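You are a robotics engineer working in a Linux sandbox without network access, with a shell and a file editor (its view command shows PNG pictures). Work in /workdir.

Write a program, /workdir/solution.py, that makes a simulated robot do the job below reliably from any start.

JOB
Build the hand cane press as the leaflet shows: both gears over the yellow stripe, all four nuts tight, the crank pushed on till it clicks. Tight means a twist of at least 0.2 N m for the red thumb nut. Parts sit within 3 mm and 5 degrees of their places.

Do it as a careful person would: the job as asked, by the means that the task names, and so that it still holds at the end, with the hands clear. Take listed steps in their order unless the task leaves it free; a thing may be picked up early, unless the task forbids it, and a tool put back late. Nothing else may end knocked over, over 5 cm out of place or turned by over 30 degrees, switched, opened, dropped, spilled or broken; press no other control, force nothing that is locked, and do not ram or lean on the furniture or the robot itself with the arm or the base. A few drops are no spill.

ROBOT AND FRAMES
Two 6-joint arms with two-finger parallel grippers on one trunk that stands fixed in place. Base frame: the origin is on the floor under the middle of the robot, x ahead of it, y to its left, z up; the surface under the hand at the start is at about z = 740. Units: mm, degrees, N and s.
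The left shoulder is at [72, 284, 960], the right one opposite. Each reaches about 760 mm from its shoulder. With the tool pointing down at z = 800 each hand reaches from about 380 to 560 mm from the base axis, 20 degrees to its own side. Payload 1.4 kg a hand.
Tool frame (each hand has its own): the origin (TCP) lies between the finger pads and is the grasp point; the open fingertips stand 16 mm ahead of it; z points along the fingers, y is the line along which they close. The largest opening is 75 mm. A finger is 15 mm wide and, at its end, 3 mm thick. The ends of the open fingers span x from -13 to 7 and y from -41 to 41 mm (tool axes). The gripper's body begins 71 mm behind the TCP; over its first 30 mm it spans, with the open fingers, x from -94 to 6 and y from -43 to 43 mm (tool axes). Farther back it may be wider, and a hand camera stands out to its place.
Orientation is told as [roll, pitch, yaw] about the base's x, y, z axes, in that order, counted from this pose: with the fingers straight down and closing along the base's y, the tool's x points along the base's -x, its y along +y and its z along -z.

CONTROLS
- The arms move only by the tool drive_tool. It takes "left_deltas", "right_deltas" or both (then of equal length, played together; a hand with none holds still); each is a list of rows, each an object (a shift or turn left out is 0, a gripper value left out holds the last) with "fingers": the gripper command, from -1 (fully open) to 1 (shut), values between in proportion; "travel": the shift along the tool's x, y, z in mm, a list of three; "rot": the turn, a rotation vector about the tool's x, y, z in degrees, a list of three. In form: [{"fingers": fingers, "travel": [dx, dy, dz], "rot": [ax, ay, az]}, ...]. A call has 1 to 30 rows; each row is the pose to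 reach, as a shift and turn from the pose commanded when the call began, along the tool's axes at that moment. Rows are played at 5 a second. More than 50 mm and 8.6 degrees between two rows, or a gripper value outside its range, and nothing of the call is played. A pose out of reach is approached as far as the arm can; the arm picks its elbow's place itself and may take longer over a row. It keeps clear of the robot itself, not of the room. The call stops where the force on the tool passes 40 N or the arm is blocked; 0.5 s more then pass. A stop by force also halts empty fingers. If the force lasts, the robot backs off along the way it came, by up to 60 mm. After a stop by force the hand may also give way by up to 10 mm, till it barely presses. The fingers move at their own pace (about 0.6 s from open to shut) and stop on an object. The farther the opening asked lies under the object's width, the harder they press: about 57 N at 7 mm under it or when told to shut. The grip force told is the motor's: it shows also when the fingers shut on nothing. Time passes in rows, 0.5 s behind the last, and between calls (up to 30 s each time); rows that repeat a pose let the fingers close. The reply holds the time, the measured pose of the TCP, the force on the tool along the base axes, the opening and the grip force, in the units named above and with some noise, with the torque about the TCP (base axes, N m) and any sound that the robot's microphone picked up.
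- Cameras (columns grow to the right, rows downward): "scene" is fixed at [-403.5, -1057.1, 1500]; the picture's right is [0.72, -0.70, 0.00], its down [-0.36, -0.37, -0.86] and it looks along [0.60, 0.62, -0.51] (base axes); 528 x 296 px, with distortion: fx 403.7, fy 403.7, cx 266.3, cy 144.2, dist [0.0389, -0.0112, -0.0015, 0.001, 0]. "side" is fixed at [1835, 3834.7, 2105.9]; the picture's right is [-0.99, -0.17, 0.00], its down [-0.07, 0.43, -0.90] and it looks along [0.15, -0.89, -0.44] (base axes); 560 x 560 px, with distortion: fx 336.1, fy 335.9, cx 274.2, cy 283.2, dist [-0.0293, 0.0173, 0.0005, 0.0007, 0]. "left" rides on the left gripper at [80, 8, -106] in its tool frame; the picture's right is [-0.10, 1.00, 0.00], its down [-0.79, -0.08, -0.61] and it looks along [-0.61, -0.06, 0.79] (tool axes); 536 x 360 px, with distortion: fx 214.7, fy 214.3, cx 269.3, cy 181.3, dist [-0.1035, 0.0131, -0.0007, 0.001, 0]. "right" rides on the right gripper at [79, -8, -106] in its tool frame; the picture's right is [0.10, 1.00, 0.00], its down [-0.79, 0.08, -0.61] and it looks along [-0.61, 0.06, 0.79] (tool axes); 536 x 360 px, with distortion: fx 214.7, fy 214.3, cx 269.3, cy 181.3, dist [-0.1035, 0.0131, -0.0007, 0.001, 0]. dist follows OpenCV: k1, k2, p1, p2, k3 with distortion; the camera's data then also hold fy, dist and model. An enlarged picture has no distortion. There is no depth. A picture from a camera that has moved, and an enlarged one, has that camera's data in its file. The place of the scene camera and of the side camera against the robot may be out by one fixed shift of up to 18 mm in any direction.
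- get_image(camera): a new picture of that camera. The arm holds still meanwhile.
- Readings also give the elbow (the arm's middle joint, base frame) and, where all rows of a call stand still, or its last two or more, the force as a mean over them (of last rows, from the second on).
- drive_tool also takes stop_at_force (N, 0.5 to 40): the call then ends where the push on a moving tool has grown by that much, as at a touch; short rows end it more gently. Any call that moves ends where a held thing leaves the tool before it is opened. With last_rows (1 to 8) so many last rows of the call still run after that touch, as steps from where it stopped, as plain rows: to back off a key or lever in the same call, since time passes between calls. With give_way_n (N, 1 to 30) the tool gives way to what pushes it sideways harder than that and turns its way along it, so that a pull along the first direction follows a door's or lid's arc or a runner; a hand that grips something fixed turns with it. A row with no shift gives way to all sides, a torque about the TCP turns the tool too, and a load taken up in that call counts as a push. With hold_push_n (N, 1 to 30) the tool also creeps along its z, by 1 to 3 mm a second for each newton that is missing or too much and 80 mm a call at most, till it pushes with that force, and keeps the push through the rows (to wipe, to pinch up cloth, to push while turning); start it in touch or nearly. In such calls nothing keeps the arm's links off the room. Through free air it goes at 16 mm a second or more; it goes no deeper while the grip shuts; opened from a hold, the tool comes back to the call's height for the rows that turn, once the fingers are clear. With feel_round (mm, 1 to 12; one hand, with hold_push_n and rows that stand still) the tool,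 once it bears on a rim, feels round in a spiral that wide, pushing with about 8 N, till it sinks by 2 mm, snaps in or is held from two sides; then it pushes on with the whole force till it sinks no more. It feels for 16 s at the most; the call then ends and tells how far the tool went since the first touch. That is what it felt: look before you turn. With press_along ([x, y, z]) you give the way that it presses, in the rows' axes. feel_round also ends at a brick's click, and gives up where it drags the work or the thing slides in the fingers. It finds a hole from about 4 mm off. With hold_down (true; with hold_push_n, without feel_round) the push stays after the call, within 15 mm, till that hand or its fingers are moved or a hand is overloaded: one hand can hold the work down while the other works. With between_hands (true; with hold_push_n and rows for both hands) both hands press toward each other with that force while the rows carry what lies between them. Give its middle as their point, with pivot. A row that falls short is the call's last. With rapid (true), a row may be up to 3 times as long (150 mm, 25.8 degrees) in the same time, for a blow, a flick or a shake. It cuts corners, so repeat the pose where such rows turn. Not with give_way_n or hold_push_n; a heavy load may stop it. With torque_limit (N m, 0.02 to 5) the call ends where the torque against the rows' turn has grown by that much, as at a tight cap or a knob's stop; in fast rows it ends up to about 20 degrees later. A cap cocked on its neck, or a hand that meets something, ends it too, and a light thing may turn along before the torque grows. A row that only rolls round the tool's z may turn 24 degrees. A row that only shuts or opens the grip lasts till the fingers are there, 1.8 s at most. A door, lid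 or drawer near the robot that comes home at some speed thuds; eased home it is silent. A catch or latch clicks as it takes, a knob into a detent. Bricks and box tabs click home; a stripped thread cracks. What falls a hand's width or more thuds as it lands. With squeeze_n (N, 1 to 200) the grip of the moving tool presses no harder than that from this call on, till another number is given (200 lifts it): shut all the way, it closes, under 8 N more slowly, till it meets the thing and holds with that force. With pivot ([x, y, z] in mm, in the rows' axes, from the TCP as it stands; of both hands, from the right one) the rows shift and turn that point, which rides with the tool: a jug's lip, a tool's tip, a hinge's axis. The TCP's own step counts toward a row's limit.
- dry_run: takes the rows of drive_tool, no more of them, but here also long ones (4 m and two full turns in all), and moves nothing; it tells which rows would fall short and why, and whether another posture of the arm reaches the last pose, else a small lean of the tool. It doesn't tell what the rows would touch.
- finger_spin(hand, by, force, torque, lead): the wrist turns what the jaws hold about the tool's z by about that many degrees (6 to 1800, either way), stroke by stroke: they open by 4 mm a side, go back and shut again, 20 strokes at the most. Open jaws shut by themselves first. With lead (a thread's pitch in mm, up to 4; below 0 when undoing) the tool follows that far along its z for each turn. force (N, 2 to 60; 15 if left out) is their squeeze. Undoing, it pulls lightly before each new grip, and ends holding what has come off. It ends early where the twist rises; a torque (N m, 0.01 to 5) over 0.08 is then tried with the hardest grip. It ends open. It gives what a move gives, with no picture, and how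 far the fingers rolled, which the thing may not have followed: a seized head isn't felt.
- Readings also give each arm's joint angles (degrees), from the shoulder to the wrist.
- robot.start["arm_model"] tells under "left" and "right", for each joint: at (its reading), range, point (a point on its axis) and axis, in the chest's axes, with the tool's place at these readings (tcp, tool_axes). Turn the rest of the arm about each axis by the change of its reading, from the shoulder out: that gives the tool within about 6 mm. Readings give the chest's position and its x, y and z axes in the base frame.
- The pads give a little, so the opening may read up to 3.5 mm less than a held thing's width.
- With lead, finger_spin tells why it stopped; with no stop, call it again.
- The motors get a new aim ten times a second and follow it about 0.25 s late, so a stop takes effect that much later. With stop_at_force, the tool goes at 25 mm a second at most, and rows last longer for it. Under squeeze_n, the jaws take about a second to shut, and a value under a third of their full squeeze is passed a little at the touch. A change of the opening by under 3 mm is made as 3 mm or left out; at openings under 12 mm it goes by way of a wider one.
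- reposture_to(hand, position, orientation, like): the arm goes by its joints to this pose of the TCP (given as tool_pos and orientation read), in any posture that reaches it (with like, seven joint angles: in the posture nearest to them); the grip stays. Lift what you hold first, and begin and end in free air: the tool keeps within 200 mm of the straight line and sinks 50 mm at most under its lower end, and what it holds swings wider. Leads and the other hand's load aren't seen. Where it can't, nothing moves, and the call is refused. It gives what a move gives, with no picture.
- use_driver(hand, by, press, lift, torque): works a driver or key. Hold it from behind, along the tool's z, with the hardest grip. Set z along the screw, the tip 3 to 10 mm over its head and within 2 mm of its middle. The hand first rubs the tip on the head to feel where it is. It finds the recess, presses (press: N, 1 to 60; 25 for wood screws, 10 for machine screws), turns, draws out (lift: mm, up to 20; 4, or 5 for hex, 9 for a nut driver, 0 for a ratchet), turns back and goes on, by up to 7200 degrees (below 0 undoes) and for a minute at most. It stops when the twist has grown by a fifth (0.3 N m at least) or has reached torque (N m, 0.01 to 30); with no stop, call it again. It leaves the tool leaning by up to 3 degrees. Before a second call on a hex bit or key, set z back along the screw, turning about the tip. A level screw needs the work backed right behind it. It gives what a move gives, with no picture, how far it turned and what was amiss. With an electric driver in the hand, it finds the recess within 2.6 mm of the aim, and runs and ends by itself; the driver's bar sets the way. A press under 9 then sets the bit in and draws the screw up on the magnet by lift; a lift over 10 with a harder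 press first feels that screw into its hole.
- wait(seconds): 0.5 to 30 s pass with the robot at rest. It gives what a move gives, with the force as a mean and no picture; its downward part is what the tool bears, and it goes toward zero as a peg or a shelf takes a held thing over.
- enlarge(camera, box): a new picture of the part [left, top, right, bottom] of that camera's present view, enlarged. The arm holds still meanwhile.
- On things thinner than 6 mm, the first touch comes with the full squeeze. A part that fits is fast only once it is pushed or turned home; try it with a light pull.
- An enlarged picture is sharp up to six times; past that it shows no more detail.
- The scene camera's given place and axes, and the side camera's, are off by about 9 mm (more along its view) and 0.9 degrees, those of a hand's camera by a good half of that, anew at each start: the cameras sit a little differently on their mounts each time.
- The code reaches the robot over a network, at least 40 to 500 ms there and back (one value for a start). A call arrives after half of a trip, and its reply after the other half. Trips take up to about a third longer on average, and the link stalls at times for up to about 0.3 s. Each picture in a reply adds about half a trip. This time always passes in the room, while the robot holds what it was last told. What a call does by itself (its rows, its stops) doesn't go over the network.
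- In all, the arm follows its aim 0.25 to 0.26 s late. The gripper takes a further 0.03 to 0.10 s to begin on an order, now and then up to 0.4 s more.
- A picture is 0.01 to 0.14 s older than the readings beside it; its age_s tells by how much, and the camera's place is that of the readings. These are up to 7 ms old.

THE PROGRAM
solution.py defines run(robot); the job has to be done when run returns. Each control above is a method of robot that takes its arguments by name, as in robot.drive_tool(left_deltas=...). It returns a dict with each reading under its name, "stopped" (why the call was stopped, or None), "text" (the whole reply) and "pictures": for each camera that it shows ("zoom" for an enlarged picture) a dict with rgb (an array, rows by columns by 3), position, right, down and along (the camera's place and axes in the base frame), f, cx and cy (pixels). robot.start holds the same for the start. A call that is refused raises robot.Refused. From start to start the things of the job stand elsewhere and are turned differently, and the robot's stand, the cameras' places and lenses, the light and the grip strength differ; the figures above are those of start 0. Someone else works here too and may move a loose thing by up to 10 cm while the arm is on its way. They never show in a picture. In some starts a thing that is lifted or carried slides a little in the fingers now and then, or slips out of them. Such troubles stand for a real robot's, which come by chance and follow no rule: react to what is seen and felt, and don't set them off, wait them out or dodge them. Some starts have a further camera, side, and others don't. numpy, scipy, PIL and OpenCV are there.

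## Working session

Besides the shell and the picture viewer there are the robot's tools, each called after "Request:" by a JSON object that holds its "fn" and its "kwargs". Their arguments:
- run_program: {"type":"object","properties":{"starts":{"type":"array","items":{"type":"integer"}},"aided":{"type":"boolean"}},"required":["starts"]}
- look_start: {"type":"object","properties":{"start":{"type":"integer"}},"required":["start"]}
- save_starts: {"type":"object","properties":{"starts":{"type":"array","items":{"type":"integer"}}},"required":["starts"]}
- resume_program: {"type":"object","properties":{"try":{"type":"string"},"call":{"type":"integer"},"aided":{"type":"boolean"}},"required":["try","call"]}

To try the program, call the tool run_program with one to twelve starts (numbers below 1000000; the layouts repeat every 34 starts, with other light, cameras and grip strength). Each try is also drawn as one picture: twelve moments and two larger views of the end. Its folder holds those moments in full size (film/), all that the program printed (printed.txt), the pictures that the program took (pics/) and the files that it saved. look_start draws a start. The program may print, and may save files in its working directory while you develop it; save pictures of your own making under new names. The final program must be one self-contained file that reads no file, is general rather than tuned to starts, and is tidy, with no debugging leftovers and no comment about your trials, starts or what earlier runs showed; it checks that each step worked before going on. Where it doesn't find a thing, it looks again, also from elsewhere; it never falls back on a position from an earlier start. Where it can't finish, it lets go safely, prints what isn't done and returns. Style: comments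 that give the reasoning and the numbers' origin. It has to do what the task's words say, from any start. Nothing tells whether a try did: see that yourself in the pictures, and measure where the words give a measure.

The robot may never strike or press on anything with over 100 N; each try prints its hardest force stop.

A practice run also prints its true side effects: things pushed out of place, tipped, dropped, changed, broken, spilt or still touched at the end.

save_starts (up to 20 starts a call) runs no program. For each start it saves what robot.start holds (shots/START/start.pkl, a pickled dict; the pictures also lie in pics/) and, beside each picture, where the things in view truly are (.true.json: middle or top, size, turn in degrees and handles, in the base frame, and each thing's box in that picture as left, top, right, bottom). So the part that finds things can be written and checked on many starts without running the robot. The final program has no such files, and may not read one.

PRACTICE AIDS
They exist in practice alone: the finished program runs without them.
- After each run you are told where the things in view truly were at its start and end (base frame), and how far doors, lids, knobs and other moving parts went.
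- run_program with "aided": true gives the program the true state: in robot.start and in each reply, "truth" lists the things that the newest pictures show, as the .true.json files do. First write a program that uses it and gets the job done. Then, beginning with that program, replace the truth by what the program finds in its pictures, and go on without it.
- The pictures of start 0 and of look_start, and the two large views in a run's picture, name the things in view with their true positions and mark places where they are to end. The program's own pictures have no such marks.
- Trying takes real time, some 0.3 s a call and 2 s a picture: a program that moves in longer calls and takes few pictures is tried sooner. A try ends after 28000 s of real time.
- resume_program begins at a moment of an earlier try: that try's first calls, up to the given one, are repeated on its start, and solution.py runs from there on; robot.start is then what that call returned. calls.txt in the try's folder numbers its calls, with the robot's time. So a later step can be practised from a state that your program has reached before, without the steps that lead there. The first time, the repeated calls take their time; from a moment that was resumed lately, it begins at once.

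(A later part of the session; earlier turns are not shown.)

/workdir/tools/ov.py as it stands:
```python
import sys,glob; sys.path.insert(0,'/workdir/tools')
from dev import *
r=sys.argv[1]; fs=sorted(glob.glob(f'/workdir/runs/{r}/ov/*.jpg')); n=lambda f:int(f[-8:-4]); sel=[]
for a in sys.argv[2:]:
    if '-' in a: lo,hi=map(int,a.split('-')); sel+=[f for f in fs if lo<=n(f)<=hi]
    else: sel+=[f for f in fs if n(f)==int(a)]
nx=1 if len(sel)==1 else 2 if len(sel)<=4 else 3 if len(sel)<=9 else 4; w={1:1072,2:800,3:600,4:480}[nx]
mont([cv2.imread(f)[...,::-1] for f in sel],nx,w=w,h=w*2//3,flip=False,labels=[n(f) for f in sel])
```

```bash
cd /workdir; r=$(ls -d runs/021*); grep -v -e likeness -e '> None' -e ' fit ' -e check_hold -e ' sight' -e inspect -e arch $r/log.txt | sed 's/  */ /g' | cut -c1-200 | head -150
```

```text
 112 fit_part (bridge>[ 64. 0. 160.5],bridge>[-64. 0. 160.5])
 112 fetch (bridge>[ 64. 0. 160.5],bridge>[-64. 0. 160.5])
 112 take bridge@[ 666. -157.8 755. ] -1 .
 115 recognise bridge 0.57
 119 right glide [ 637.9 -158.4 822.9] miss [-0.6 -1.9 2.3 -0.1 0.1 0.2] F [-15.6 -4.1 -0.6] open 38.00
 120 right glide [ 637.9 -158.5 762.9] miss [-0.7 1.4 -0.5 0. -0.2 0.1] F [ 1.9 -0.9 2.2] open 38.00
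 120 right settle [ 637.9 -158.5 762.9] miss [-0.7 1.4 -0.5 0. -0.2 0.1] F [ 1.9 -0.9 2.2] open 38.00
 121 right grip 0 -> 21.20 58.0 moved [-1.2 -0.1 -2.1 -0.2 0.2 -0. ]
 122 right glide [ 635.9 -157.2 820.2] miss [-0.9 -0.7 -5. -0.2 0.6 -0. ] F [-9. -2.9 -2.4] open 21.20
 123 take -> (73,1)
 123 fetch -> (right,bridge>[ 64. 0. 160.5],0.00)
 123 insert right bridge>[ 64. 0. 160.5] 0.00
 125 right glide [419.3 22.1 942.5] miss [ 0.7 -1.1 0. 0.2 0.2 -0. ] F [6.1 8.6 1.9] open 21.20
 125 line_up right T[ 64. 0. 193.3] T[440.1 86.7 740. ]
 129 right settle [418.9 20.8 944.8] miss [-0.4 0.8 -1.6 0.1 0.1 -0. ] F [2. 1.6 0. ] open 21.20
 129 line_up -> T[440. 83.9 742. ]
 129 advance right T[440.9 21.2 935.7] T[440.9 21. 902.9]
 130 right jog [418.9 20.7 933.9] miss [ 0.7 1.4 3.3 0.1 -0.4 -0.4] F [ 0.1 0.2 -0.6]
 131 right jog [418.9 20.6 922.9] miss [ 0.8 1.5 5.7 0.1 -0.3 -0. ] F [1.2 1.6 1.3]
 132 right jog [418.9 20.6 912. ] miss [ 0.8 0.6 3.8 0.2 -0.2 -0.2] F [-1.5 -0.9 0.1]
 132 advance -> 3.89
 134 bed right T[439.6 21.9 902.4]
 135 bed -> [-0. -0.5 -1.7 0.3 -0.2 -0.2]
 135 let_go right 3
 137 right grip 29.20 -> 29.20 0.1 moved [ 0.1 0. 0.1 0. 0. -0. ]
 138 right glide [417.7 20.6 930.9] miss [ 0.6 -0.2 -2.6 -0.3 0.2 -0.1] F [ 0.2 0.1 -1. ] open 29.20
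 138 way_out right bridge>[ 64. 0. 160.5] T[438.7 84.6 741.4]
 138 way_out -> .
 140 verify right bridge>[ 64. 0. 160.5] T[438.2 84.6 741.2]
 141 verify -> (0.83,0.79)
 141 insert -> True
 141 fit_part -> True
 141 CHECKPOINT s7_0 call 141 t 207.60 cpu 2.29
 141 fit_part (bridge>[ 64. 0. 160.5],bridge>[-64. 0. 160.5])
 141 fetch (bridge>[-64. 0. 160.5])
 141 move bridge@[659. -82.8 755. ] .
 141 move -> False
 141 UNFINISHED no bridge could be taken up
 141 CHECKPOINT s7_1 call 141 t 207.60 cpu 2.72
 141 fit_part (nut>[ 64. 30. 175.5],nut>[-64. 30. 175.5],nut>[ 64. -30. 175.5],nut>[-64. -30. 175.5])
 141 fetch (nut>[ 64. 30. 175.5],nut>[-64. 30. 175.5],nut>[ 64. -30. 175.5],nut>[-64. -30. 175.5])
 141 take nut@[ 432.1 -303.6 754.5] -1 .
 145 right glide [ 449.3 -309.5 827. ] miss [-0.5 -1.9 -0.2 -0.6 0.1 -0. ] F [-4.8 1. 0.8] open 44.90
 146 right glide [ 434.3 -305.5 769.1] miss [-0.2 -0.7 0.9 -0.2 0.2 0. ] F [0.6 0.1 3.1] open 44.90
 146 right settle [ 434.3 -305.5 769.1] miss [-0.2 -0.7 0.9 -0.2 0.2 0. ] F [0.6 0.1 3.1] open 44.90
 147 right grip 0 -> 25.20 58.0 moved [ 0.1 0.9 -0.3 0.2 0. -0.2]
 148 right glide [ 434.1 -305.3 829.7] miss [ 1. -1. -0.9 -0. -0.1 -0.1] F [ 0.2 0.2 -1.9] open 25.20
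 149 take -> (91,13)
 149 fetch -> (right,nut>[ 64. -30. 175.5],0.00)
 149 insert right nut>[ 64. -30. 175.5] 0.00
 151 right glide [412. 18.1 948.6] miss [ 1.1 -0.4 -1. -0.3 -0.1 -0.3] F [7.1 4. 2.7] open 25.20
 151 line_up right T[ 64. -30. 194.5] T[440.1 86.7 740. ]
 155 right settle [412.1 18.1 949.4] miss [ 0.5 0.9 1.1 0. -0.1 -0. ] F [7.8 5.1 3.4] open 25.20
 155 line_up -> T[439. 88.6 741.4]
 155 advance right T[411.4 22.2 935.4] T[411.3 22.3 927.4]
 156 right jog [412.1 18.2 941.4] miss [ 0.6 -0.2 4.8 0.4 -0.6 0.2] F [-6.7 -5.2 -2.5]
 156 advance -> 4.79
 158 screw right nut>[ 64. -30. 175.5] T[438. 89.4 740.6]
 158 feel right [-0. -0. -1.]
 159 !! drive_tool None the right tool went since the first touch: [1.2, 0.4, -1.8]
 159 felt [ 3.6 -2.8 -4.3 7.9 -0.7 2.4] [-2.2 2.7 9.6] 256.00
 161 rest [ 0.2 -0.4 0.2 0. -0.1 -0. ] [-2.1 2.3 10.8]
 163 on stud [ 1.8 8.6 12.6 -10.7 -5.5 0.5]
 163 stroke -15 135 12.58
 164 fwd 0 12.11 [ 2.5 -43.2 -25.6 -11.2 2.3 -1.7] 25.00 [ -7.1 -10.6 4.9] [0.08, -0.07, 0.17] 263.50
 165 !! drive_tool None heard: thud
 165 back [ 6.2 -32.9 -39.1 -8.4 0.4 -2.7] 42.00
 167 nut at [ 0.6 0.4 10.9 2.6 1. 0.2] in hand [-10. 28.2 43.1]
 168 fwd 1 11.59 [ -4.4 -42.1 -48.1 -10.8 5.8 -2.3] 0.00 [ -7.8 -13.6 -0.9] [0.04, -0.09, 0.14] 273.80
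 169 back [ 4. -32.5 -38.9 -8.4 0.2 -2.6] 41.80
 170 fwd 2 11.07 [ -4.7 -44.7 -48.2 -11.1 5.8 -2.4] 0.20 [ -6.3 -12. 0. ] [0.03, -0.13, 0.12] 281.30
 171 back [ 5.6 -32.3 -39.6 -8.2 0.4 -2.6] 41.80
 172 fwd 3 10.55 [ 2.1 -41.9 -37.9 -10.5 3.1 -2. ] 0.00 [ -5.9 -10.6 -0.3] [0.01, 0.03, 0.05] 290.00
 173 back [ 5.4 -32.9 -40. -8.6 0.5 -2.7] 42.20
 174 fwd 4 10.02 [ 1.6 -42.6 -37.4 -10.4 3.4 -2.1] 0.40 [ -5.7 -10.8 0.1] [-0.01, -0.05, 0.02] 298.80
 175 back [ 5.4 -33.6 -39. -8.6 0.5 -2.9] 42.00
 177 nut at [-0.1 0.2 9.1 -0.8 3.3 -1. ] in hand [-9.4 29.4 42.4]
 178 fwd 5 9.50 [ 1.9 -42.9 -36.2 -10.4 3.4 -2.1] 0.40 [-1.2 -1.9 0.1] [-0.03, -0.05, 0.07] 308.20
 179 back [ 6.7 -31.2 -38.6 -8.3 0.5 -2.4] 42.00
 180 fwd 6 8.98 [ 0.4 -43.2 -38.7 -11.1 4. -2.2] 0.00 [ -6.7 -12. -0.5] [0.01, -0.14, 0.13] 317.00
 181 back [ 4.7 -32.4 -37.7 -8.4 0.4 -2.6] 41.60
 182 fwd 7 8.46 [ 1.8 -42.2 -37. -10.4 3.6 -2.2] 0.00 [ -5.6 -10.7 1.3] [0.09, -0.01, 0.07] 325.80
 183 back [ 7.1 -33.5 -38.9 -8.3 0.3 -2.5] 42.00
 184 fwd 8 7.94 [ -0.5 -43.6 -39.5 -11. 4. -2.2] 0.00 [ -7.2 -14.9 -0.1] [0.14, 0.01, 0.08] 334.80
 185 back [ 4.9 -32.8 -38. -8.4 0.5 -2.5] 42.40
 187 nut at [ 0.6 0.5 6.9 1.9 0.8 -0.2] in hand [-10. 30.2 40.5]
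 188 fwd 9 7.42 [ 2.2 -43.2 -37. -10.1 3.2 -2.2] 0.00 [ -4.8 -10.8 -0.3] [0.02, -0.04, 0.07] 344.00
 189 back [ 6. -33.2 -39.3 -8.3 0.4 -2.9] 42.20
 190 fwd 10 6.90 [ 0.3 -43.2 -39.2 -10.7 3.6 -2.2] 0.00 [ -4.9 -11.2 0.5] [0.13, 0.03, 0.09] 352.70
 191 back [ 5.7 -33.9 -37.5 -8.4 0.5 -2.6] 42.20
 192 fwd 11 6.38 [ 0. -44.9 -38.2 -10.9 3.9 -1.9] 0.40 [-4.1 -7.6 -2.1] [0.07, 0.0, 0.1] 361.50
 193 back [ 5.6 -34.6 -39.9 -8.5 0.6 -2.8] 42.40
 194 fwd 12 5.86 [ 1.2 -43.9 -37.7 -10.5 3.8 -1.9] 0.00 [ -4.8 -11.9 -1.5] [0.09, 0.0, 0.09] 370.30
 195 back [ 6.6 -34.3 -38.9 -8.5 0.4 -2.9] 42.40
 197 nut at [-0.1 -0.2 3.9 -1.7 -1.6 -0.4] in hand [-10.4 29.7 41.8]
 198 fwd 13 5.34 [ 0.8 -43.5 -37.2 -10.6 3.7 -2.3] 0.00 [ -5. -11. -0.9] [0.1, 0.02, 0.14] 379.80
 199 back [ 5.7 -35. -38.6 -8.6 0.5 -2.7] 42.00
 200 fwd 14 4.82 [ -0.9 -45.1 -38.6 -11. 3.9 -1.9] 0.00 [ -5.7 -10.9 -0.5] [0.03, -0.09, 0.1] 388.60
 201 back [ 6.3 -34.1 -41.1 -8.5 0.4 -2.5] 42.20
 202 fwd 15 4.30 [ 0.5 -44.8 -37.8 -11.1 3.8 -2.1] 0.00 [ -6.7 -12.7 -1.1] [0.03, -0.12, 0.12] 397.40
 203 back [ 7.3 -34.3 -37.2 -8.4 0.6 -2.9] 42.00
 204 fwd 16 3.77 [ -0.1 -44.7 -38.2 -10.6 3.6 -2. ] 0.00 [ -6.3 -10.6 -0.5] [0.01, -0.12, 0.06] 406.20
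 205 back [ 6. -34.3 -38.5 -8.4 0.4 -2.6] 42.00
 207 nut at [ 0.4 -0.1 0.6 -2. -2.6 -0.5] in hand [-10.4 30.7 40. ]
 208 fwd 17 3.25 [ -0.5 -46.1 -38. -11. 3.6 -2. ] 0.00 [ -6.9 -11.6 0.2] [0.08, -0.07, 0.15] 415.70
 209 back [ 6.8 -33.9 -37.5 -8.4 0.5 -2.5] 42.00
 210 fwd 18 2.73 [ -1.3 -46.3 -38. -11.2 3.9 -1.9] 0.20 [-2.2 -3. 0.8] [0.06, -0.09, 0.12] 424.50
 211 back [ 5.1 -34.5 -40.5 -8.4 0.5 -2.7] 41.60
 212 fwd 19 2.21 [ -1. -46.3 -39. -11.3 4.2 -2.2] 0.00 [ -6.2 -12. -0.9] [0.03, -0.11, 0.15] 433.30
 213 back [ 6.2 -35.4 -39.6 -8.4 0.2 -2.6] 42.20
 214 fwd 20 1.69 [ -0.1 -46.3 -38.3 -10.9 3.8 -2. ] 0.00 [-2.4 -2.5 -0.6] [0.06, -0.1, 0.14] 442.10
 215 back [ 6.5 -34.3 -39.9 -8.4 0.6 -2.8] 41.60
 217 nut at [ 0.1 0. -0.1 0.2 -1.2 -0.1] in hand [-10.5 31.2 42.9]
 218 fwd 21 1.17 [ -1.2 -46.2 -38.7 -10.8 3.9 -2.1] 0.00 [ -7.9 -14.8 0.2] [0.16, 0.01, 0.08] 451.70
 219 back [ 4.9 -36. -40.1 -8.4 0.7 -2.7] 42.40
 220 fwd 22 0.65 [ -0.7 -46.8 -38.5 -11.3 4.1 -2.2] 0.00 [ -8.1 -14.3 0.4] [0.13, -0.05, 0.12] 460.60
 221 back [ 5.3 -34. -38.2 -8.5 0.7 -2.8] 42.20
 222 fwd 23 0.13 [ -0.9 -46.2 -38. -10.5 3.5 -2.2] 0.00 [ -7.1 -12.8 0.2] [0.02, -0.14, 0.09] 469.30
 223 back [ 5.7 -35.6 -37.2 -8.4 0.5 -2.3] 41.80
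 224 fwd 24 0 [ -2.2 -47. -37.8 -11.6 4.3 -1.8] 0.00 [ -6.7 -12.4 0.1] [0.09, -0.03, 0.16] 478.20
 225 back [ 6.1 -35. -39.1 -8.5 0.4 -2.4] 42.20
 227 nut at [ 0.4 0.3 -0.1 1.6 -0.5 -0.3] in hand [-10.5 31.7 43.1]
 228 fwd 25 0 [ -1. -46. -37.4 -10.9 3.7 -2. ] 0.00 [ -5.9 -12.3 0.5] [0.09, -0.12, 0.13] 487.50
 229 back [ 6.8 -35.4 -38.7 -8.3 0.5 -2.7] 42.00
 230 fwd 26 0 [ -2.6 -47.1 -37.8 -11.8 4.6 -1.9] 0.00 [ -6.9 -11.5 -0.3] [0.01, -0.17, 0.13] 496.30
 231 back [ 5.6 -34.6 -39.1 -8.4 0.6 -2.8] 41.40
 232 fwd 27 0 [ -1.7 -47. -38.3 -11.6 4.2 -2. ] 0.00 [ -8.2 -11.8 -1.1] [0.05, -0.12, 0.13] 505.60
 233 back [ 4.9 -35.6 -39.1 -8.3 0.5 -2.7] 41.80
 234 fwd 28 0 [ -1. -46.8 -37.8 -11.2 4. -2. ] 0.00 [ -7. -12.6 -0.5] [0.1, -0.1, 0.15] 514.60
 235 back [ 4.9 -34.1 -39.6 -8.4 0.5 -2.7] 42.00
 237 nut at [-0.6 -0.4 -0.2 0.3 -0.7 -0. ] in hand [-9.1 29.3 44.6]
 238 fwd 29 0 [ -1.6 -48.1 -38.1 -11.4 4.1 -2. ] 0.00 [ -8. -13.3 -0.1] [0.03, -0.18, 0.18] 524.10
 239 back [ 5.2 -34.8 -37.1 -8.2 0.3 -2.6] 42.20
 242 tight 0.30 [ -8.6 -34.6 -45. -8.9 -2.6 -62. ] [-0.08, 0.14, 0.04]
 246 tight 0.40 [ -8.7 -33.7 -45.2 -8.9 -2.6 -61.8] [-0.06, 0.08, 0.08]
 247 let_go right 3
 249 right grip 33.20 -> 33.20 0.0 moved [-0. -0.2 -0.1 -0. 0.1 -0. ]
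 250 right glide [435.1 -53.4 880. ] miss [ 4.1 -37. -23.8 -7. 0.4 -2.1] F [-3.4 -1.3 -1.7] open 33.20
 250 way_out right nut>[ 64. -30. 175.5] T[438. 89.4 740.6]
 250 way_out -> .
 252 verify right nut>[ 64. -30. 175.5] T[438.9 88.1 741.5]
 253 verify -> (0.15,0.70)
 253 insert -> True
 253 fit_part -> True
 253 CHECKPOINT s8_2 call 253 t 563.90 cpu 5.92
 253 fit_part (feed plate>[ 0. -59.2 99.4])
 253 fetch (feed plate>[ 0. -59.2 99.4])
 253 take feed plate@[446.4 313.6 759.7] 1 .
 258 left glide [440.9 334.2 826.1] miss [-1.6 1.4 0.4 -0. 0.4 -0.1] F [-8.6 -1.5 0.4] open 40.70
 259 left glide [440. 334. 766.1] miss [-1.7 1.8 -0.8 -0. 0.4 0. ] F [-1.9 0.4 3.1] open 40.70
```

```bash
cd /workdir; python3 tools/ov.py 021_start2 154 157 158 160 162 163; awk '$1>=156 && $1<=163' runs/021_start2/log.txt | grep fit
```

```text
 157       fit ['frame'] 0.66 419 [-1.   0.7 -0.8  0.1  0.2  0.1]
 158       fit ['nut'] 0.50 139 [ 0.  -0.2  0.1 -0.   0.4 -0.3]
 158       fit ['nut'] 0.50 139 [ 0.  -0.2  0.1 -0.   0.4 -0.3]
 160           fit ['nut'] 0.17 128 [-0.7  1.9 -0.2  3.4  1.1  0.6]
 160           fit ['nut'] 0.24 139 [  0.1  -0.8  -2.8 -14.2  -3.7  -1.8]
 162         fit ['frame'] 0.63 447 [ 3.  -6.  -3.4 -0.7 -0.2 -0.4]
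 163         fit ['nut'] 0.15 126 [-0.7  2.  -0.2  2.6  0.9  0.5]
 163         fit ['nut'] 0.63 77 [ -1.5   5.1  -3.  -19.6  -4.5  -2.9]
```

View /workdir/view/a.png

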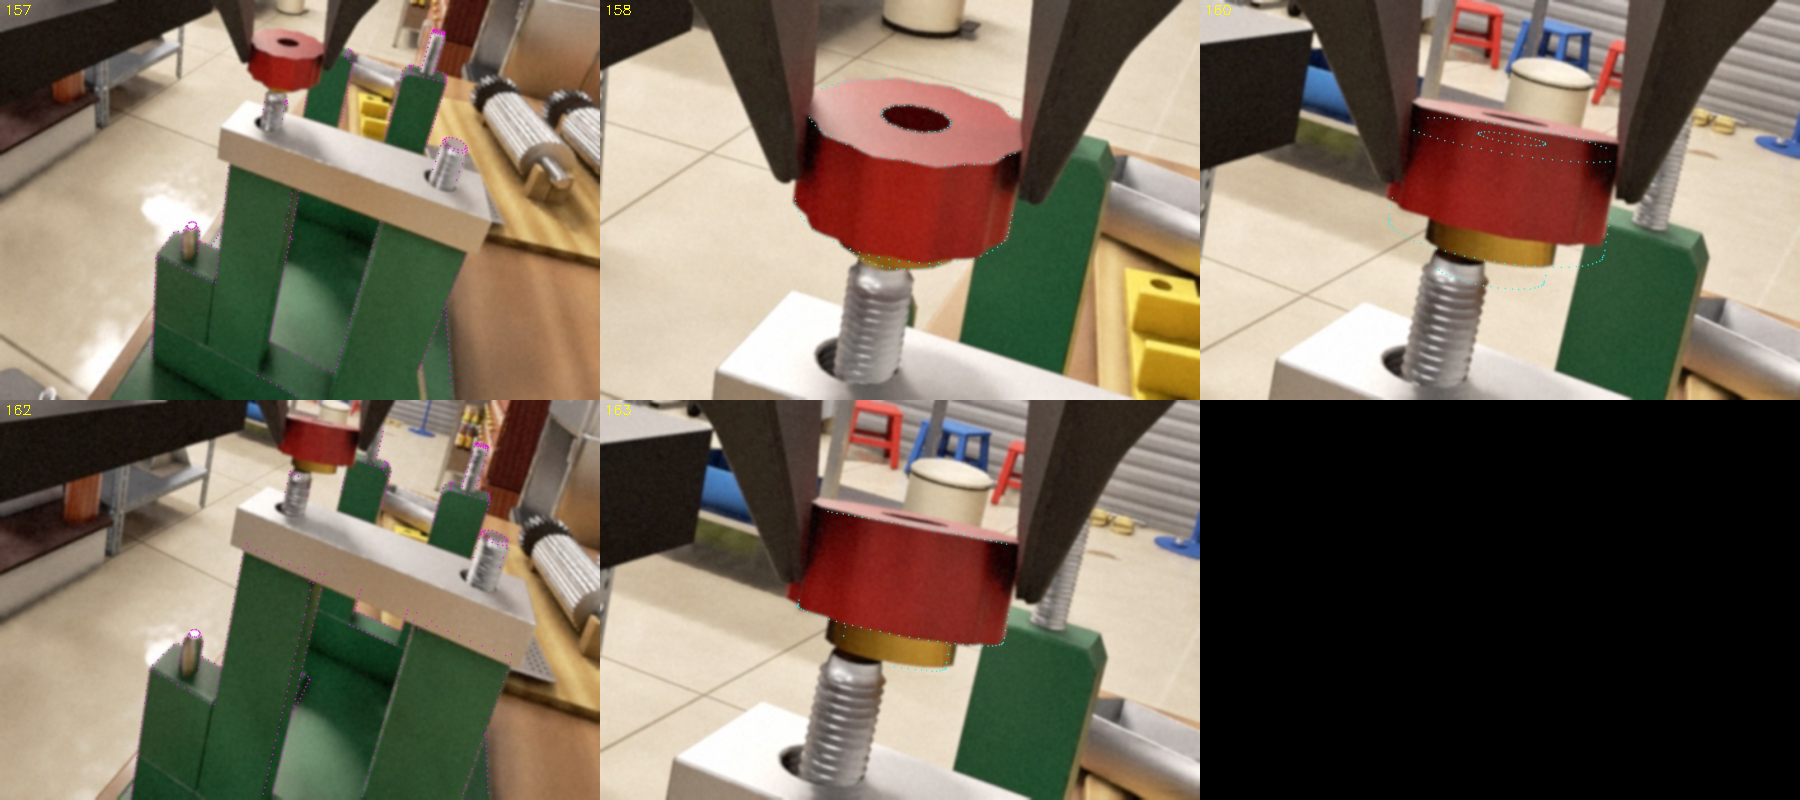

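```bash
cd /workdir; ls; wc -l src/*.py exp/*.py tools/*; cat src/00_head.py src/10_geom.py
```

```text
__pycache__
exp
pics
runs
shots
solution.py
src
start0
tools
view
    10 src/00_head.py
    86 src/10_geom.py
   142 src/20_shape.py
   101 src/30_kin.py
   103 src/40_models.py
   231 src/50_vision.py
   211 src/60_hand.py
    63 src/70_kinds.py
   212 src/75_find.py
   130 src/80_grips.py
   163 src/85_plan.py
   198 src/90_bench.py
   210 src/92_handle.py
   214 src/95_job.py
    91 exp/base.py
    24 exp/e1.py
    35 exp/e2.py
    42 exp/e3.py
    16 exp/e4.py
    99 exp/e5.py
     5 exp/r1.py
     6 exp/r2.py
    20 exp/r3.py
     9 exp/r4.py
   137 exp/spy.py
     6 tools/build.sh
    75 tools/dev.py
     4 tools/ed.py
    11 tools/fr.py
    28 tools/kin.py
     9 tools/mont.py
     5 tools/off.py
     8 tools/ov.py
    39 tools/partsP.py
    36 tools/plan_test.py
    25 tools/survey_test.py
    16 tools/truth.py
   183 tools/vis.py
  3003 total
import itertools

import cv2
import numpy as np
from scipy.optimize import least_squares
from scipy.spatial import ConvexHull
from scipy.spatial.transform import Rotation

cv2.setNumThreads(1)

# ----------------------------------------------------------------------------
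# Rigid motions: 4 x 4 matrices, in mm and degrees
# ----------------------------------------------------------------------------
UP = np.array([0.0, 0.0, 1.0])


def pose(place=(0, 0, 0), axes=None):
    T = np.eye(4)
    T[:3, 3] = place
    if axes is not None:
        T[:3, :3] = axes
    return T


def rot(axis, degrees):
    """Turn matrix about 'x', 'y' or 'z'; an array of angles gives a stack of them."""
    a = np.radians(degrees)
    k = 'xyz'.index(axis)
    i, j = (k + 1) % 3, (k + 2) % 3
    R = np.zeros(np.shape(a) + (3, 3))
    R[..., k, k] = 1
    R[..., i, i] = R[..., j, j] = np.cos(a)
    R[..., j, i] = np.sin(a)
    R[..., i, j] = -np.sin(a)
    return R


def turn(axis, degrees):
    return pose(axes=rot(axis, degrees))


def shift(x=0.0, y=0.0, z=0.0):
    return pose((x, y, z))


def from_rotvec(w):
    return cv2.Rodrigues(np.radians(np.asarray(w, float)))[0]


def rotvec(R):
    return Rotation.from_matrix(R).as_rotvec(degrees=True)


def inv(T):
    R = T[:3, :3].T
    return pose(-R @ T[:3, 3], R)


def apply(T, points):
    return np.asarray(points) @ T[:3, :3].T + T[:3, 3]


def norm(v):
    return np.sqrt(np.einsum('...i,...i', v, v))


def unit(v):
    return v / np.maximum(norm(v), 1e-9)[..., None]


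def nudge(T, step):
    """T shifted by step[:3] and turned about its own origin by step[3:], both in outer axes."""
    return pose(T[:3, 3] + step[:3], from_rotvec(step[3:]) @ T[:3, :3])


def gap(A, B):
    """The step that nudges A on to B."""
    return np.r_[B[:3, 3] - A[:3, 3], rotvec(B[:3, :3] @ A[:3, :3].T)]


def line(A, B, mm, degrees):
    """Poses from after A up to B, at most mm and degrees apart."""
    step = gap(A, B)
    n = int(max(1, np.ceil(norm(step[:3]) / mm), np.ceil(norm(step[3:]) / degrees)))
    return [nudge(A, step * k / n) for k in range(1, n + 1)]


def angle(a, b):
    return np.degrees(np.arccos(np.clip(np.sum(unit(a) * unit(b), axis=-1), -1, 1)))


def least_turn(a, b):
    """The smallest turn that takes direction a to direction b."""
    return from_rotvec(unit(np.cross(a, b)) * angle(a, b))
```

```bash
cd /workdir; cat src/60_hand.py src/30_kin.py
```

```text
# ----------------------------------------------------------------------------
# One arm with its gripper and camera. All poses here are true ones, as far as
# they are known; the motors' readings differ from them by self.error(q).
# ----------------------------------------------------------------------------
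WIDEST = 75.0
# How far each joint's aim has to lead before friction lets it move, in degrees (from the readings).
DEADBAND = np.array([0.3, 0.8, 0.65, 0.6, 0.55, 0.55])
# Shaking the aim to and fro, less each row, leaves the joints in the middle of their dead bands.
# The signs make the joints' effects on the tool partly cancel.
SHAKE = DEADBAND * (1, 1, -1, -1, 1, 1)
FADING = (2.5, -2.2, 1.9, -1.6, 1.3, -1.0, 0.7, 0.0)
GIVE = np.degrees(1 / np.array([80, 80, 80, 10, 10, 10.0]))      # degrees that a joint yields for each N m
FINGER_SHAPES = [Shape([p * (1, s, 1) for p in finger_pieces(0)], pitch=30) for s in (1, -1)]
BODY_SHAPE = Shape([box((-94, 8), (-45, 45), (-101, -65))], pitch=30)


class Hand:
    def __init__(self, robot, name):
        self.robot, self.name, self.side, self.reply = robot, name, SIDES[name], robot.start
        self.optics = robot.start['pictures'][name]
        self.told_mount = inv(self.read_pose()) @ camera_pose(self.optics)
        self.mount = self.told_mount        # the camera in tool axes
        self.gains = np.ones(3)             # the camera's colour correction
        self.offsets = np.zeros(6)          # true joint angles less read ones
        self.bias = np.zeros(6)             # what the aims must lead by at rest, beyond the load's share
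        self.weight = 0.0                   # of the load, in N
        self.push = np.zeros(3)             # the force that the load is to press with, in N
        self.command = self.read_pose()
        self.read_q = joints(self.side, self.command)
        self.stopped = None
        self.part, self.held = None, None   # what it carries, and that part's pose in tool axes
        self.width = 0.0                    # the opening when it took that part

    # -- state ---------------------------------------------------------------
    def reading(self, key):
        return np.array(self.reply[f'{self.name}_{key}'], float)

    def read_pose(self):
        axes = Rotation.from_euler('xyz', self.reading('orientation'), degrees=True).as_matrix()
        return pose(self.reading('tool_pos'), axes @ TOOL_DOWN)

    def error(self, q):
        return self.offsets + sag(q)

    @property
    def q(self):
        return self.read_q + self.error(self.read_q)

    def droop(self, q):
        """How far the motors' aim has to lie beyond posture q to bear the load and to push there.

        The joints are soft, so this pushes straight where an aim beyond the work would bend the wrist.
        """
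        force = self.weight * UP + self.push
        if not force.any():
            return self.bias
        return self.bias + GIVE * np.degrees(levers(self.side, q, self.held[:3, 3]) @ force / 1000)

    @property
    def tool(self):
        return forward(self.side, self.q)

    @property
    def opening(self):
        return float(self.reading('opening'))

    def take(self, reply, command):
        self.reply, self.stopped = reply, reply['stopped']
        self.read_q = joints(self.side, self.read_pose())
        self.command = self.read_pose() if self.stopped or command is None else command

    # -- motion --------------------------------------------------------------
    def rows(self, aims, opening=None):
        """drive_tool rows for a list of joint aims, and the command that they end at."""
        poses = forward(self.side, np.array([q - self.error(q) + self.droop(q) for q in aims]))
        rows = [{'travel': D[:3, 3].tolist(), 'rot': rotvec(D[:3, :3]).tolist()} for D in inv(self.command) @ poses]
        if opening is not None:
            for row in rows:
                row['fingers'] = float(np.clip(1 - 2 * opening / WIDEST, -1, 1))
        return rows, poses[-1]

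    def spaced(self, aims, rapid=False):
        """The aims with more put in between where a row would be too long for drive_tool."""
        last, longer = joints(self.side, self.command), 3 if rapid else 1
        last, out = last + self.error(last) - self.droop(last), []
        for q in aims:
            for n in itertools.count(1):
                steps = np.linspace(last, q, n + 1)
                T = forward(self.side, steps + [self.droop(s) for s in steps])
                if norm(np.diff(T[:, :3, 3], axis=0)).max() < 46 * longer and max(
                        norm(rotvec(a[:3, :3].T @ b[:3, :3])) for a, b in zip(T, T[1:])) < 7.9 * longer:
                    break
            out += list(steps[1:])
            last = q
        return out

    def play(self, aims, opening=None, **options):
        """Plays joint aims, one a row. False if the robot stopped on the way."""
        aims = self.spaced(aims, options.get('rapid'))
        for i in range(0, len(aims), 30):
            rows, command = self.rows(aims[i:i + 30], opening)
            self.take(self.robot.drive_tool(**{self.name + '_deltas': rows}, **options), command)
            if self.stopped:
                return False
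        return True

    def led(self, path):
        """Aims for a path of joint angles: each joint that has to move is led by its dead band."""
        aims, stuck = [], self.q
        for q in path:
            moves = np.abs(q - stuck) > 0.12
            aims.append(q + DEADBAND * np.sign(q - stuck) * moves)
            stuck = np.where(moves, q, stuck)
        return aims

    def straight(self, start, end, mm=25, degrees=5):
        return joints(self.side, np.array(line(start, end, mm, degrees)))

    def glide(self, T, mm=25, opening=None, **options):
        return self.play(self.led(self.straight(self.tool, T, mm)), opening, **options)

    def settle(self, T, within=1.0, tries=3, fading=FADING):
        """Brings the tool to rest at T by the readings, as near as friction allows. Returns the distance left."""
        q = joints(self.side, T)
        for _ in range(tries):
            if norm(gap(self.tool, T)[:3]) < within or not self.play([q + k * SHAKE for k in fading]):
                break
            self.bias = np.clip(self.bias + 0.4 * (q - self.q), -1, 1)
        return norm(gap(self.tool, T)[:3])

    def jog(self, start, end, mm=2.5):
        """Creeps along a line while shaking, so that the joints don't stick and the load finds its way."""
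        path = self.straight(start, end, mm, 1.5)
        return self.play([q + 1.3 * (-1) ** k * SHAKE for k, q in enumerate(path)] + [path[-1]])

    def relax(self):
        """Aims where the arm stands, so that it no longer pushes or carries anything."""
        self.push, self.weight = np.zeros(3), 0.0
        self.play([self.q] * 2)

    @staticmethod
    def squared(held, planned):
        """A part's pose in the hand once the pads have centred it and turned it square to them."""
        R = least_turn(held[:3, :3] @ planned[1, :3], Y_AXIS) @ held[:3, :3]
        pinched = inv(planned)[:3, 3]
        return pose(apply(held, pinched) * (1, 0, 1) - R @ pinched, R)

    def grip(self, opening, **options):
        """Moves the fingers alone; such a row lasts till they are there."""
        row = {'fingers': float(np.clip(1 - 2 * opening / WIDEST, -1, 1))}
        self.take(self.robot.drive_tool(**{self.name + '_deltas': [row]}, **options), self.command)

    def resync(self):
        """Gives the arm an absolute aim where it stands, so that the command is known again."""
        T = self.read_pose()
        angles = Rotation.from_matrix(T[:3, :3] @ TOOL_DOWN).as_euler('xyz', degrees=True)
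        self.take(self.robot.reposture_to(hand=self.name, position=T[:3, 3].tolist(), orientation=angles.tolist()), T)

    # -- sight ---------------------------------------------------------------
    def screens(self, tool, grown=1.0):
        half = self.opening / 2
        return [(FINGER_SHAPES[0], tool @ shift(y=half), grown), (FINGER_SHAPES[1], tool @ shift(y=-half), grown),
                (BODY_SHAPE, tool, 3.0)]

    def look(self, points=None, margin=15):
        """An enlarged picture round the points with so many mm to spare, or of the whole view."""
        size = np.array(self.optics['rgb'].shape[1::-1])
        low, high = np.zeros(2), size
        if points is not None:
            X = apply(inv(self.tool @ self.mount), np.atleast_2d(points))
            depth = np.maximum(X[:, 2:], 40)
            x = np.clip(np.vstack([(X[:, :2] + s * margin) / depth for s in (-1, 1)]), -1.5, 1.5)
            r2, (k1, k2) = np.sum(x * x, axis=1, keepdims=True), self.optics['dist'][:2]
            u = x * (1 + k1 * r2 + k2 * r2 ** 2) * self.optics['f'] + (self.optics['cx'], self.optics['cy'])
            low, high = np.clip(u.min(0), 0, size), np.clip(u.max(0), 0, size)
            half = np.maximum((high - low) / 2, (45, 30))      # six times enlarged is the most that is sharp
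            middle = np.clip((low + high) / 2, half, size - half)
            low, high = middle - half, middle + half
        data = self.robot.enlarge(camera=self.name, box=[int(round(v)) for v in (*low, *high)])['pictures']['zoom']
        # The picture's own camera pose is fresher than the last reply's readings.
        self.read_q = joints(self.side, camera_pose(data) @ inv(self.told_mount))
        tool = self.tool
        return Picture(data, tool @ self.mount, self.screens(tool), self.gains)

    def find_mount(self):
        """Learns where the camera truly sits on the hand from where it sees the fingers."""
        fingers = Shape(mirrored(finger_pieces(self.opening), 'y'))
        tool = self.tool
        picture = self.look(apply(tool, fingers.corners[fingers.corners[:, 2] > -50]), 8)
        picture.screens = [(BODY_SHAPE, tool, 3.0)]
        # The mounts are off by some 5 mm and half a degree.
        T, score, _ = fit(picture, fingers, tool, springs(4, 0.5), (24, 16, 10, 6, 4), 'dark', most=600)
        self.mount = inv(T) @ picture.camera
        return score


def drive_both(hands, aims, openings=(None, None), **options):
    """Plays a list of aims for each hand together; the shorter list waits at its end."""
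    aims = [hand.spaced(a) for hand, a in zip(hands, aims)]
    count = max(len(a) for a in aims)
    aims = [a + a[-1:] * (count - len(a)) for a in aims]
    for i in range(0, count, 30):
        calls = [hand.rows(a[i:i + 30], o) for hand, a, o in zip(hands, aims, openings)]
        reply = hands[0].robot.drive_tool(**{h.name + '_deltas': rows for h, (rows, _) in zip(hands, calls)}, **options)
        for hand, (_, command) in zip(hands, calls):
            hand.take(reply, command)
        if reply['stopped']:
            return False
    return True


# ----------------------------------------------------------------------------
# Arm kinematics. Lengths and ranges are those of robot.start['arm_model'].
# Joints: shoulder yaw, shoulder pitch, elbow, wrist pitch, wrist yaw, roll.
# ----------------------------------------------------------------------------
SIDES = {'left': 1, 'right': -1}
SHOULDER_Z = 960.0
UPPER_ARM, FOREARM, FOREARM_BEND = 264.0, np.hypot(245, 60), np.arctan2(60, 245)
WRIST, HAND, TCP_OFF_AXIS = 74.0, 166.3, 44.1
TOOL_AXES = np.array([[0, 0, 1.0], [0, 1, 0], [-1, 0, 0]])
TOOL_DOWN = np.diag([-1.0, 1, -1])
LOWEST = np.array([-100.0, -60, 22, -88, -88, -118])      # the elbow is straight at 14 degrees
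HIGHEST = np.array([100.0, 110, 160, 88, 88, 118])


def shoulder(side):
    return np.array([60.0, 300.0 * side, SHOULDER_Z])


def wrist_point(q):
    """Reach and height of the wrist's pitch joint, from the shoulder's pitch joint."""
    a = np.radians(q[..., 1])
    b = a + np.radians(q[..., 2]) - FOREARM_BEND
    return UPPER_ARM * np.sin(a) + FOREARM * np.sin(b), UPPER_ARM * np.cos(a) + FOREARM * np.cos(b)


def two_links(reach, height):
    """Shoulder pitch and elbow for a wrist point; out of reach the arm is straight."""
    cosine = (reach ** 2 + height ** 2 - UPPER_ARM ** 2 - FOREARM ** 2) / (2 * UPPER_ARM * FOREARM)
    e = np.arccos(np.clip(cosine, -1, 1))
    a = np.arctan2(reach, height) - np.arctan2(FOREARM * np.sin(e), UPPER_ARM + FOREARM * np.cos(e))
    return np.degrees(a), np.degrees(e + FOREARM_BEND)


def forward(side, q):
    """Tool pose for joint angles; takes stacks too."""
    q = np.asarray(q, float)
    pitch = q[..., 1] + q[..., 2] + q[..., 3] - 90
    reach, height = wrist_point(q)
    reach, height = reach + 20 + WRIST * np.cos(np.radians(pitch)), height - WRIST * np.sin(np.radians(pitch))
    yaw = rot('z', q[..., 0])
    R = yaw @ rot('y', pitch) @ rot('z', -q[..., 4]) @ rot('x', q[..., 5]) @ TOOL_AXES
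    T = np.zeros(q.shape[:-1] + (4, 4))
    T[..., :3, :3], T[..., 3, 3] = R, 1
    T[..., :3, 3] = (shoulder(side) + yaw[..., 0] * reach[..., None] + UP * height[..., None]
                     + HAND * R[..., 2] + TCP_OFF_AXIS * R[..., 0])
    return T


def joints(side, T):
    """Joint angles for a tool pose; takes stacks too. See slack() for whether they can be had."""
    R = T[..., :3, :3]
    w = T[..., :3, 3] - HAND * R[..., 2] - TCP_OFF_AXIS * R[..., 0] - shoulder(side)
    yaw = np.degrees(np.arctan2(w[..., 1], w[..., 0]))
    R = rot('z', -yaw) @ R
    swing = -np.degrees(np.arcsin(np.clip(R[..., 1, 2], -1, 1)))
    pitch = np.arctan2(-R[..., 2, 2], R[..., 0, 2])
    a, e = two_links(norm(w[..., :2]) - 20 - WRIST * np.cos(pitch), w[..., 2] + WRIST * np.sin(pitch))
    pitch = np.degrees(pitch)
    M = rot('z', swing) @ rot('y', -pitch) @ R @ TOOL_AXES.T
    return np.stack([yaw, a, e, pitch - a - e + 90, swing, np.degrees(np.arctan2(M[..., 2, 1], M[..., 1, 1]))], -1)


def slack(q):
    """Degrees to the nearest joint limit; the elbow counts a third, as it swings fast near full reach."""
    room = np.minimum(q - LOWEST, HIGHEST - q)
    room[..., 2] /= 3
    return room.min(-1)


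def sag(q):
    """How far the arm's weight bends the three pitch joints beyond their readings, in degrees.

    Each bends in step with the levers of what hangs on it; the rates come from sightings of a fixed thing.
    """
    elbow, wrist = UPPER_ARM * np.sin(np.radians(q[..., 1])), wrist_point(q)[0]
    pitch = np.radians(q[..., 1] + q[..., 2] + q[..., 3] - 90)
    hand = (WRIST + 56 * np.cos(np.radians(q[..., 4]))) * np.cos(pitch)
    bend = np.zeros_like(q)
    bend[..., 1], bend[..., 2] = (elbow + 2 * wrist + hand) / 1800, (2 * (wrist - elbow) + hand) / 1400
    bend[..., 3] = hand / 280
    return bend


def levers(side, q, point):
    """How many mm a point (tool axes) moves along x, y and z for each degree of each joint: 6 rows."""
    T = forward(side, q + np.vstack([np.zeros(6), 0.1 * np.eye(6)]))
    places = T[:, :3, :3] @ point + T[:, :3, 3]
    return (places[1:] - places[0]) / 0.1


def raised(q, height):
    """The posture with the wrist at least this high above the shoulder, drawn in if it must be."""
    reach, now = wrist_point(q)
    if height <= now:
        return q
    out = q.copy()
    out[1:3] = two_links(min(reach, np.sqrt(495 ** 2 - height ** 2)), height)
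    out[3] = np.clip(q[1:4].sum() - out[1:3].sum(), -80, 80)
    return out
```

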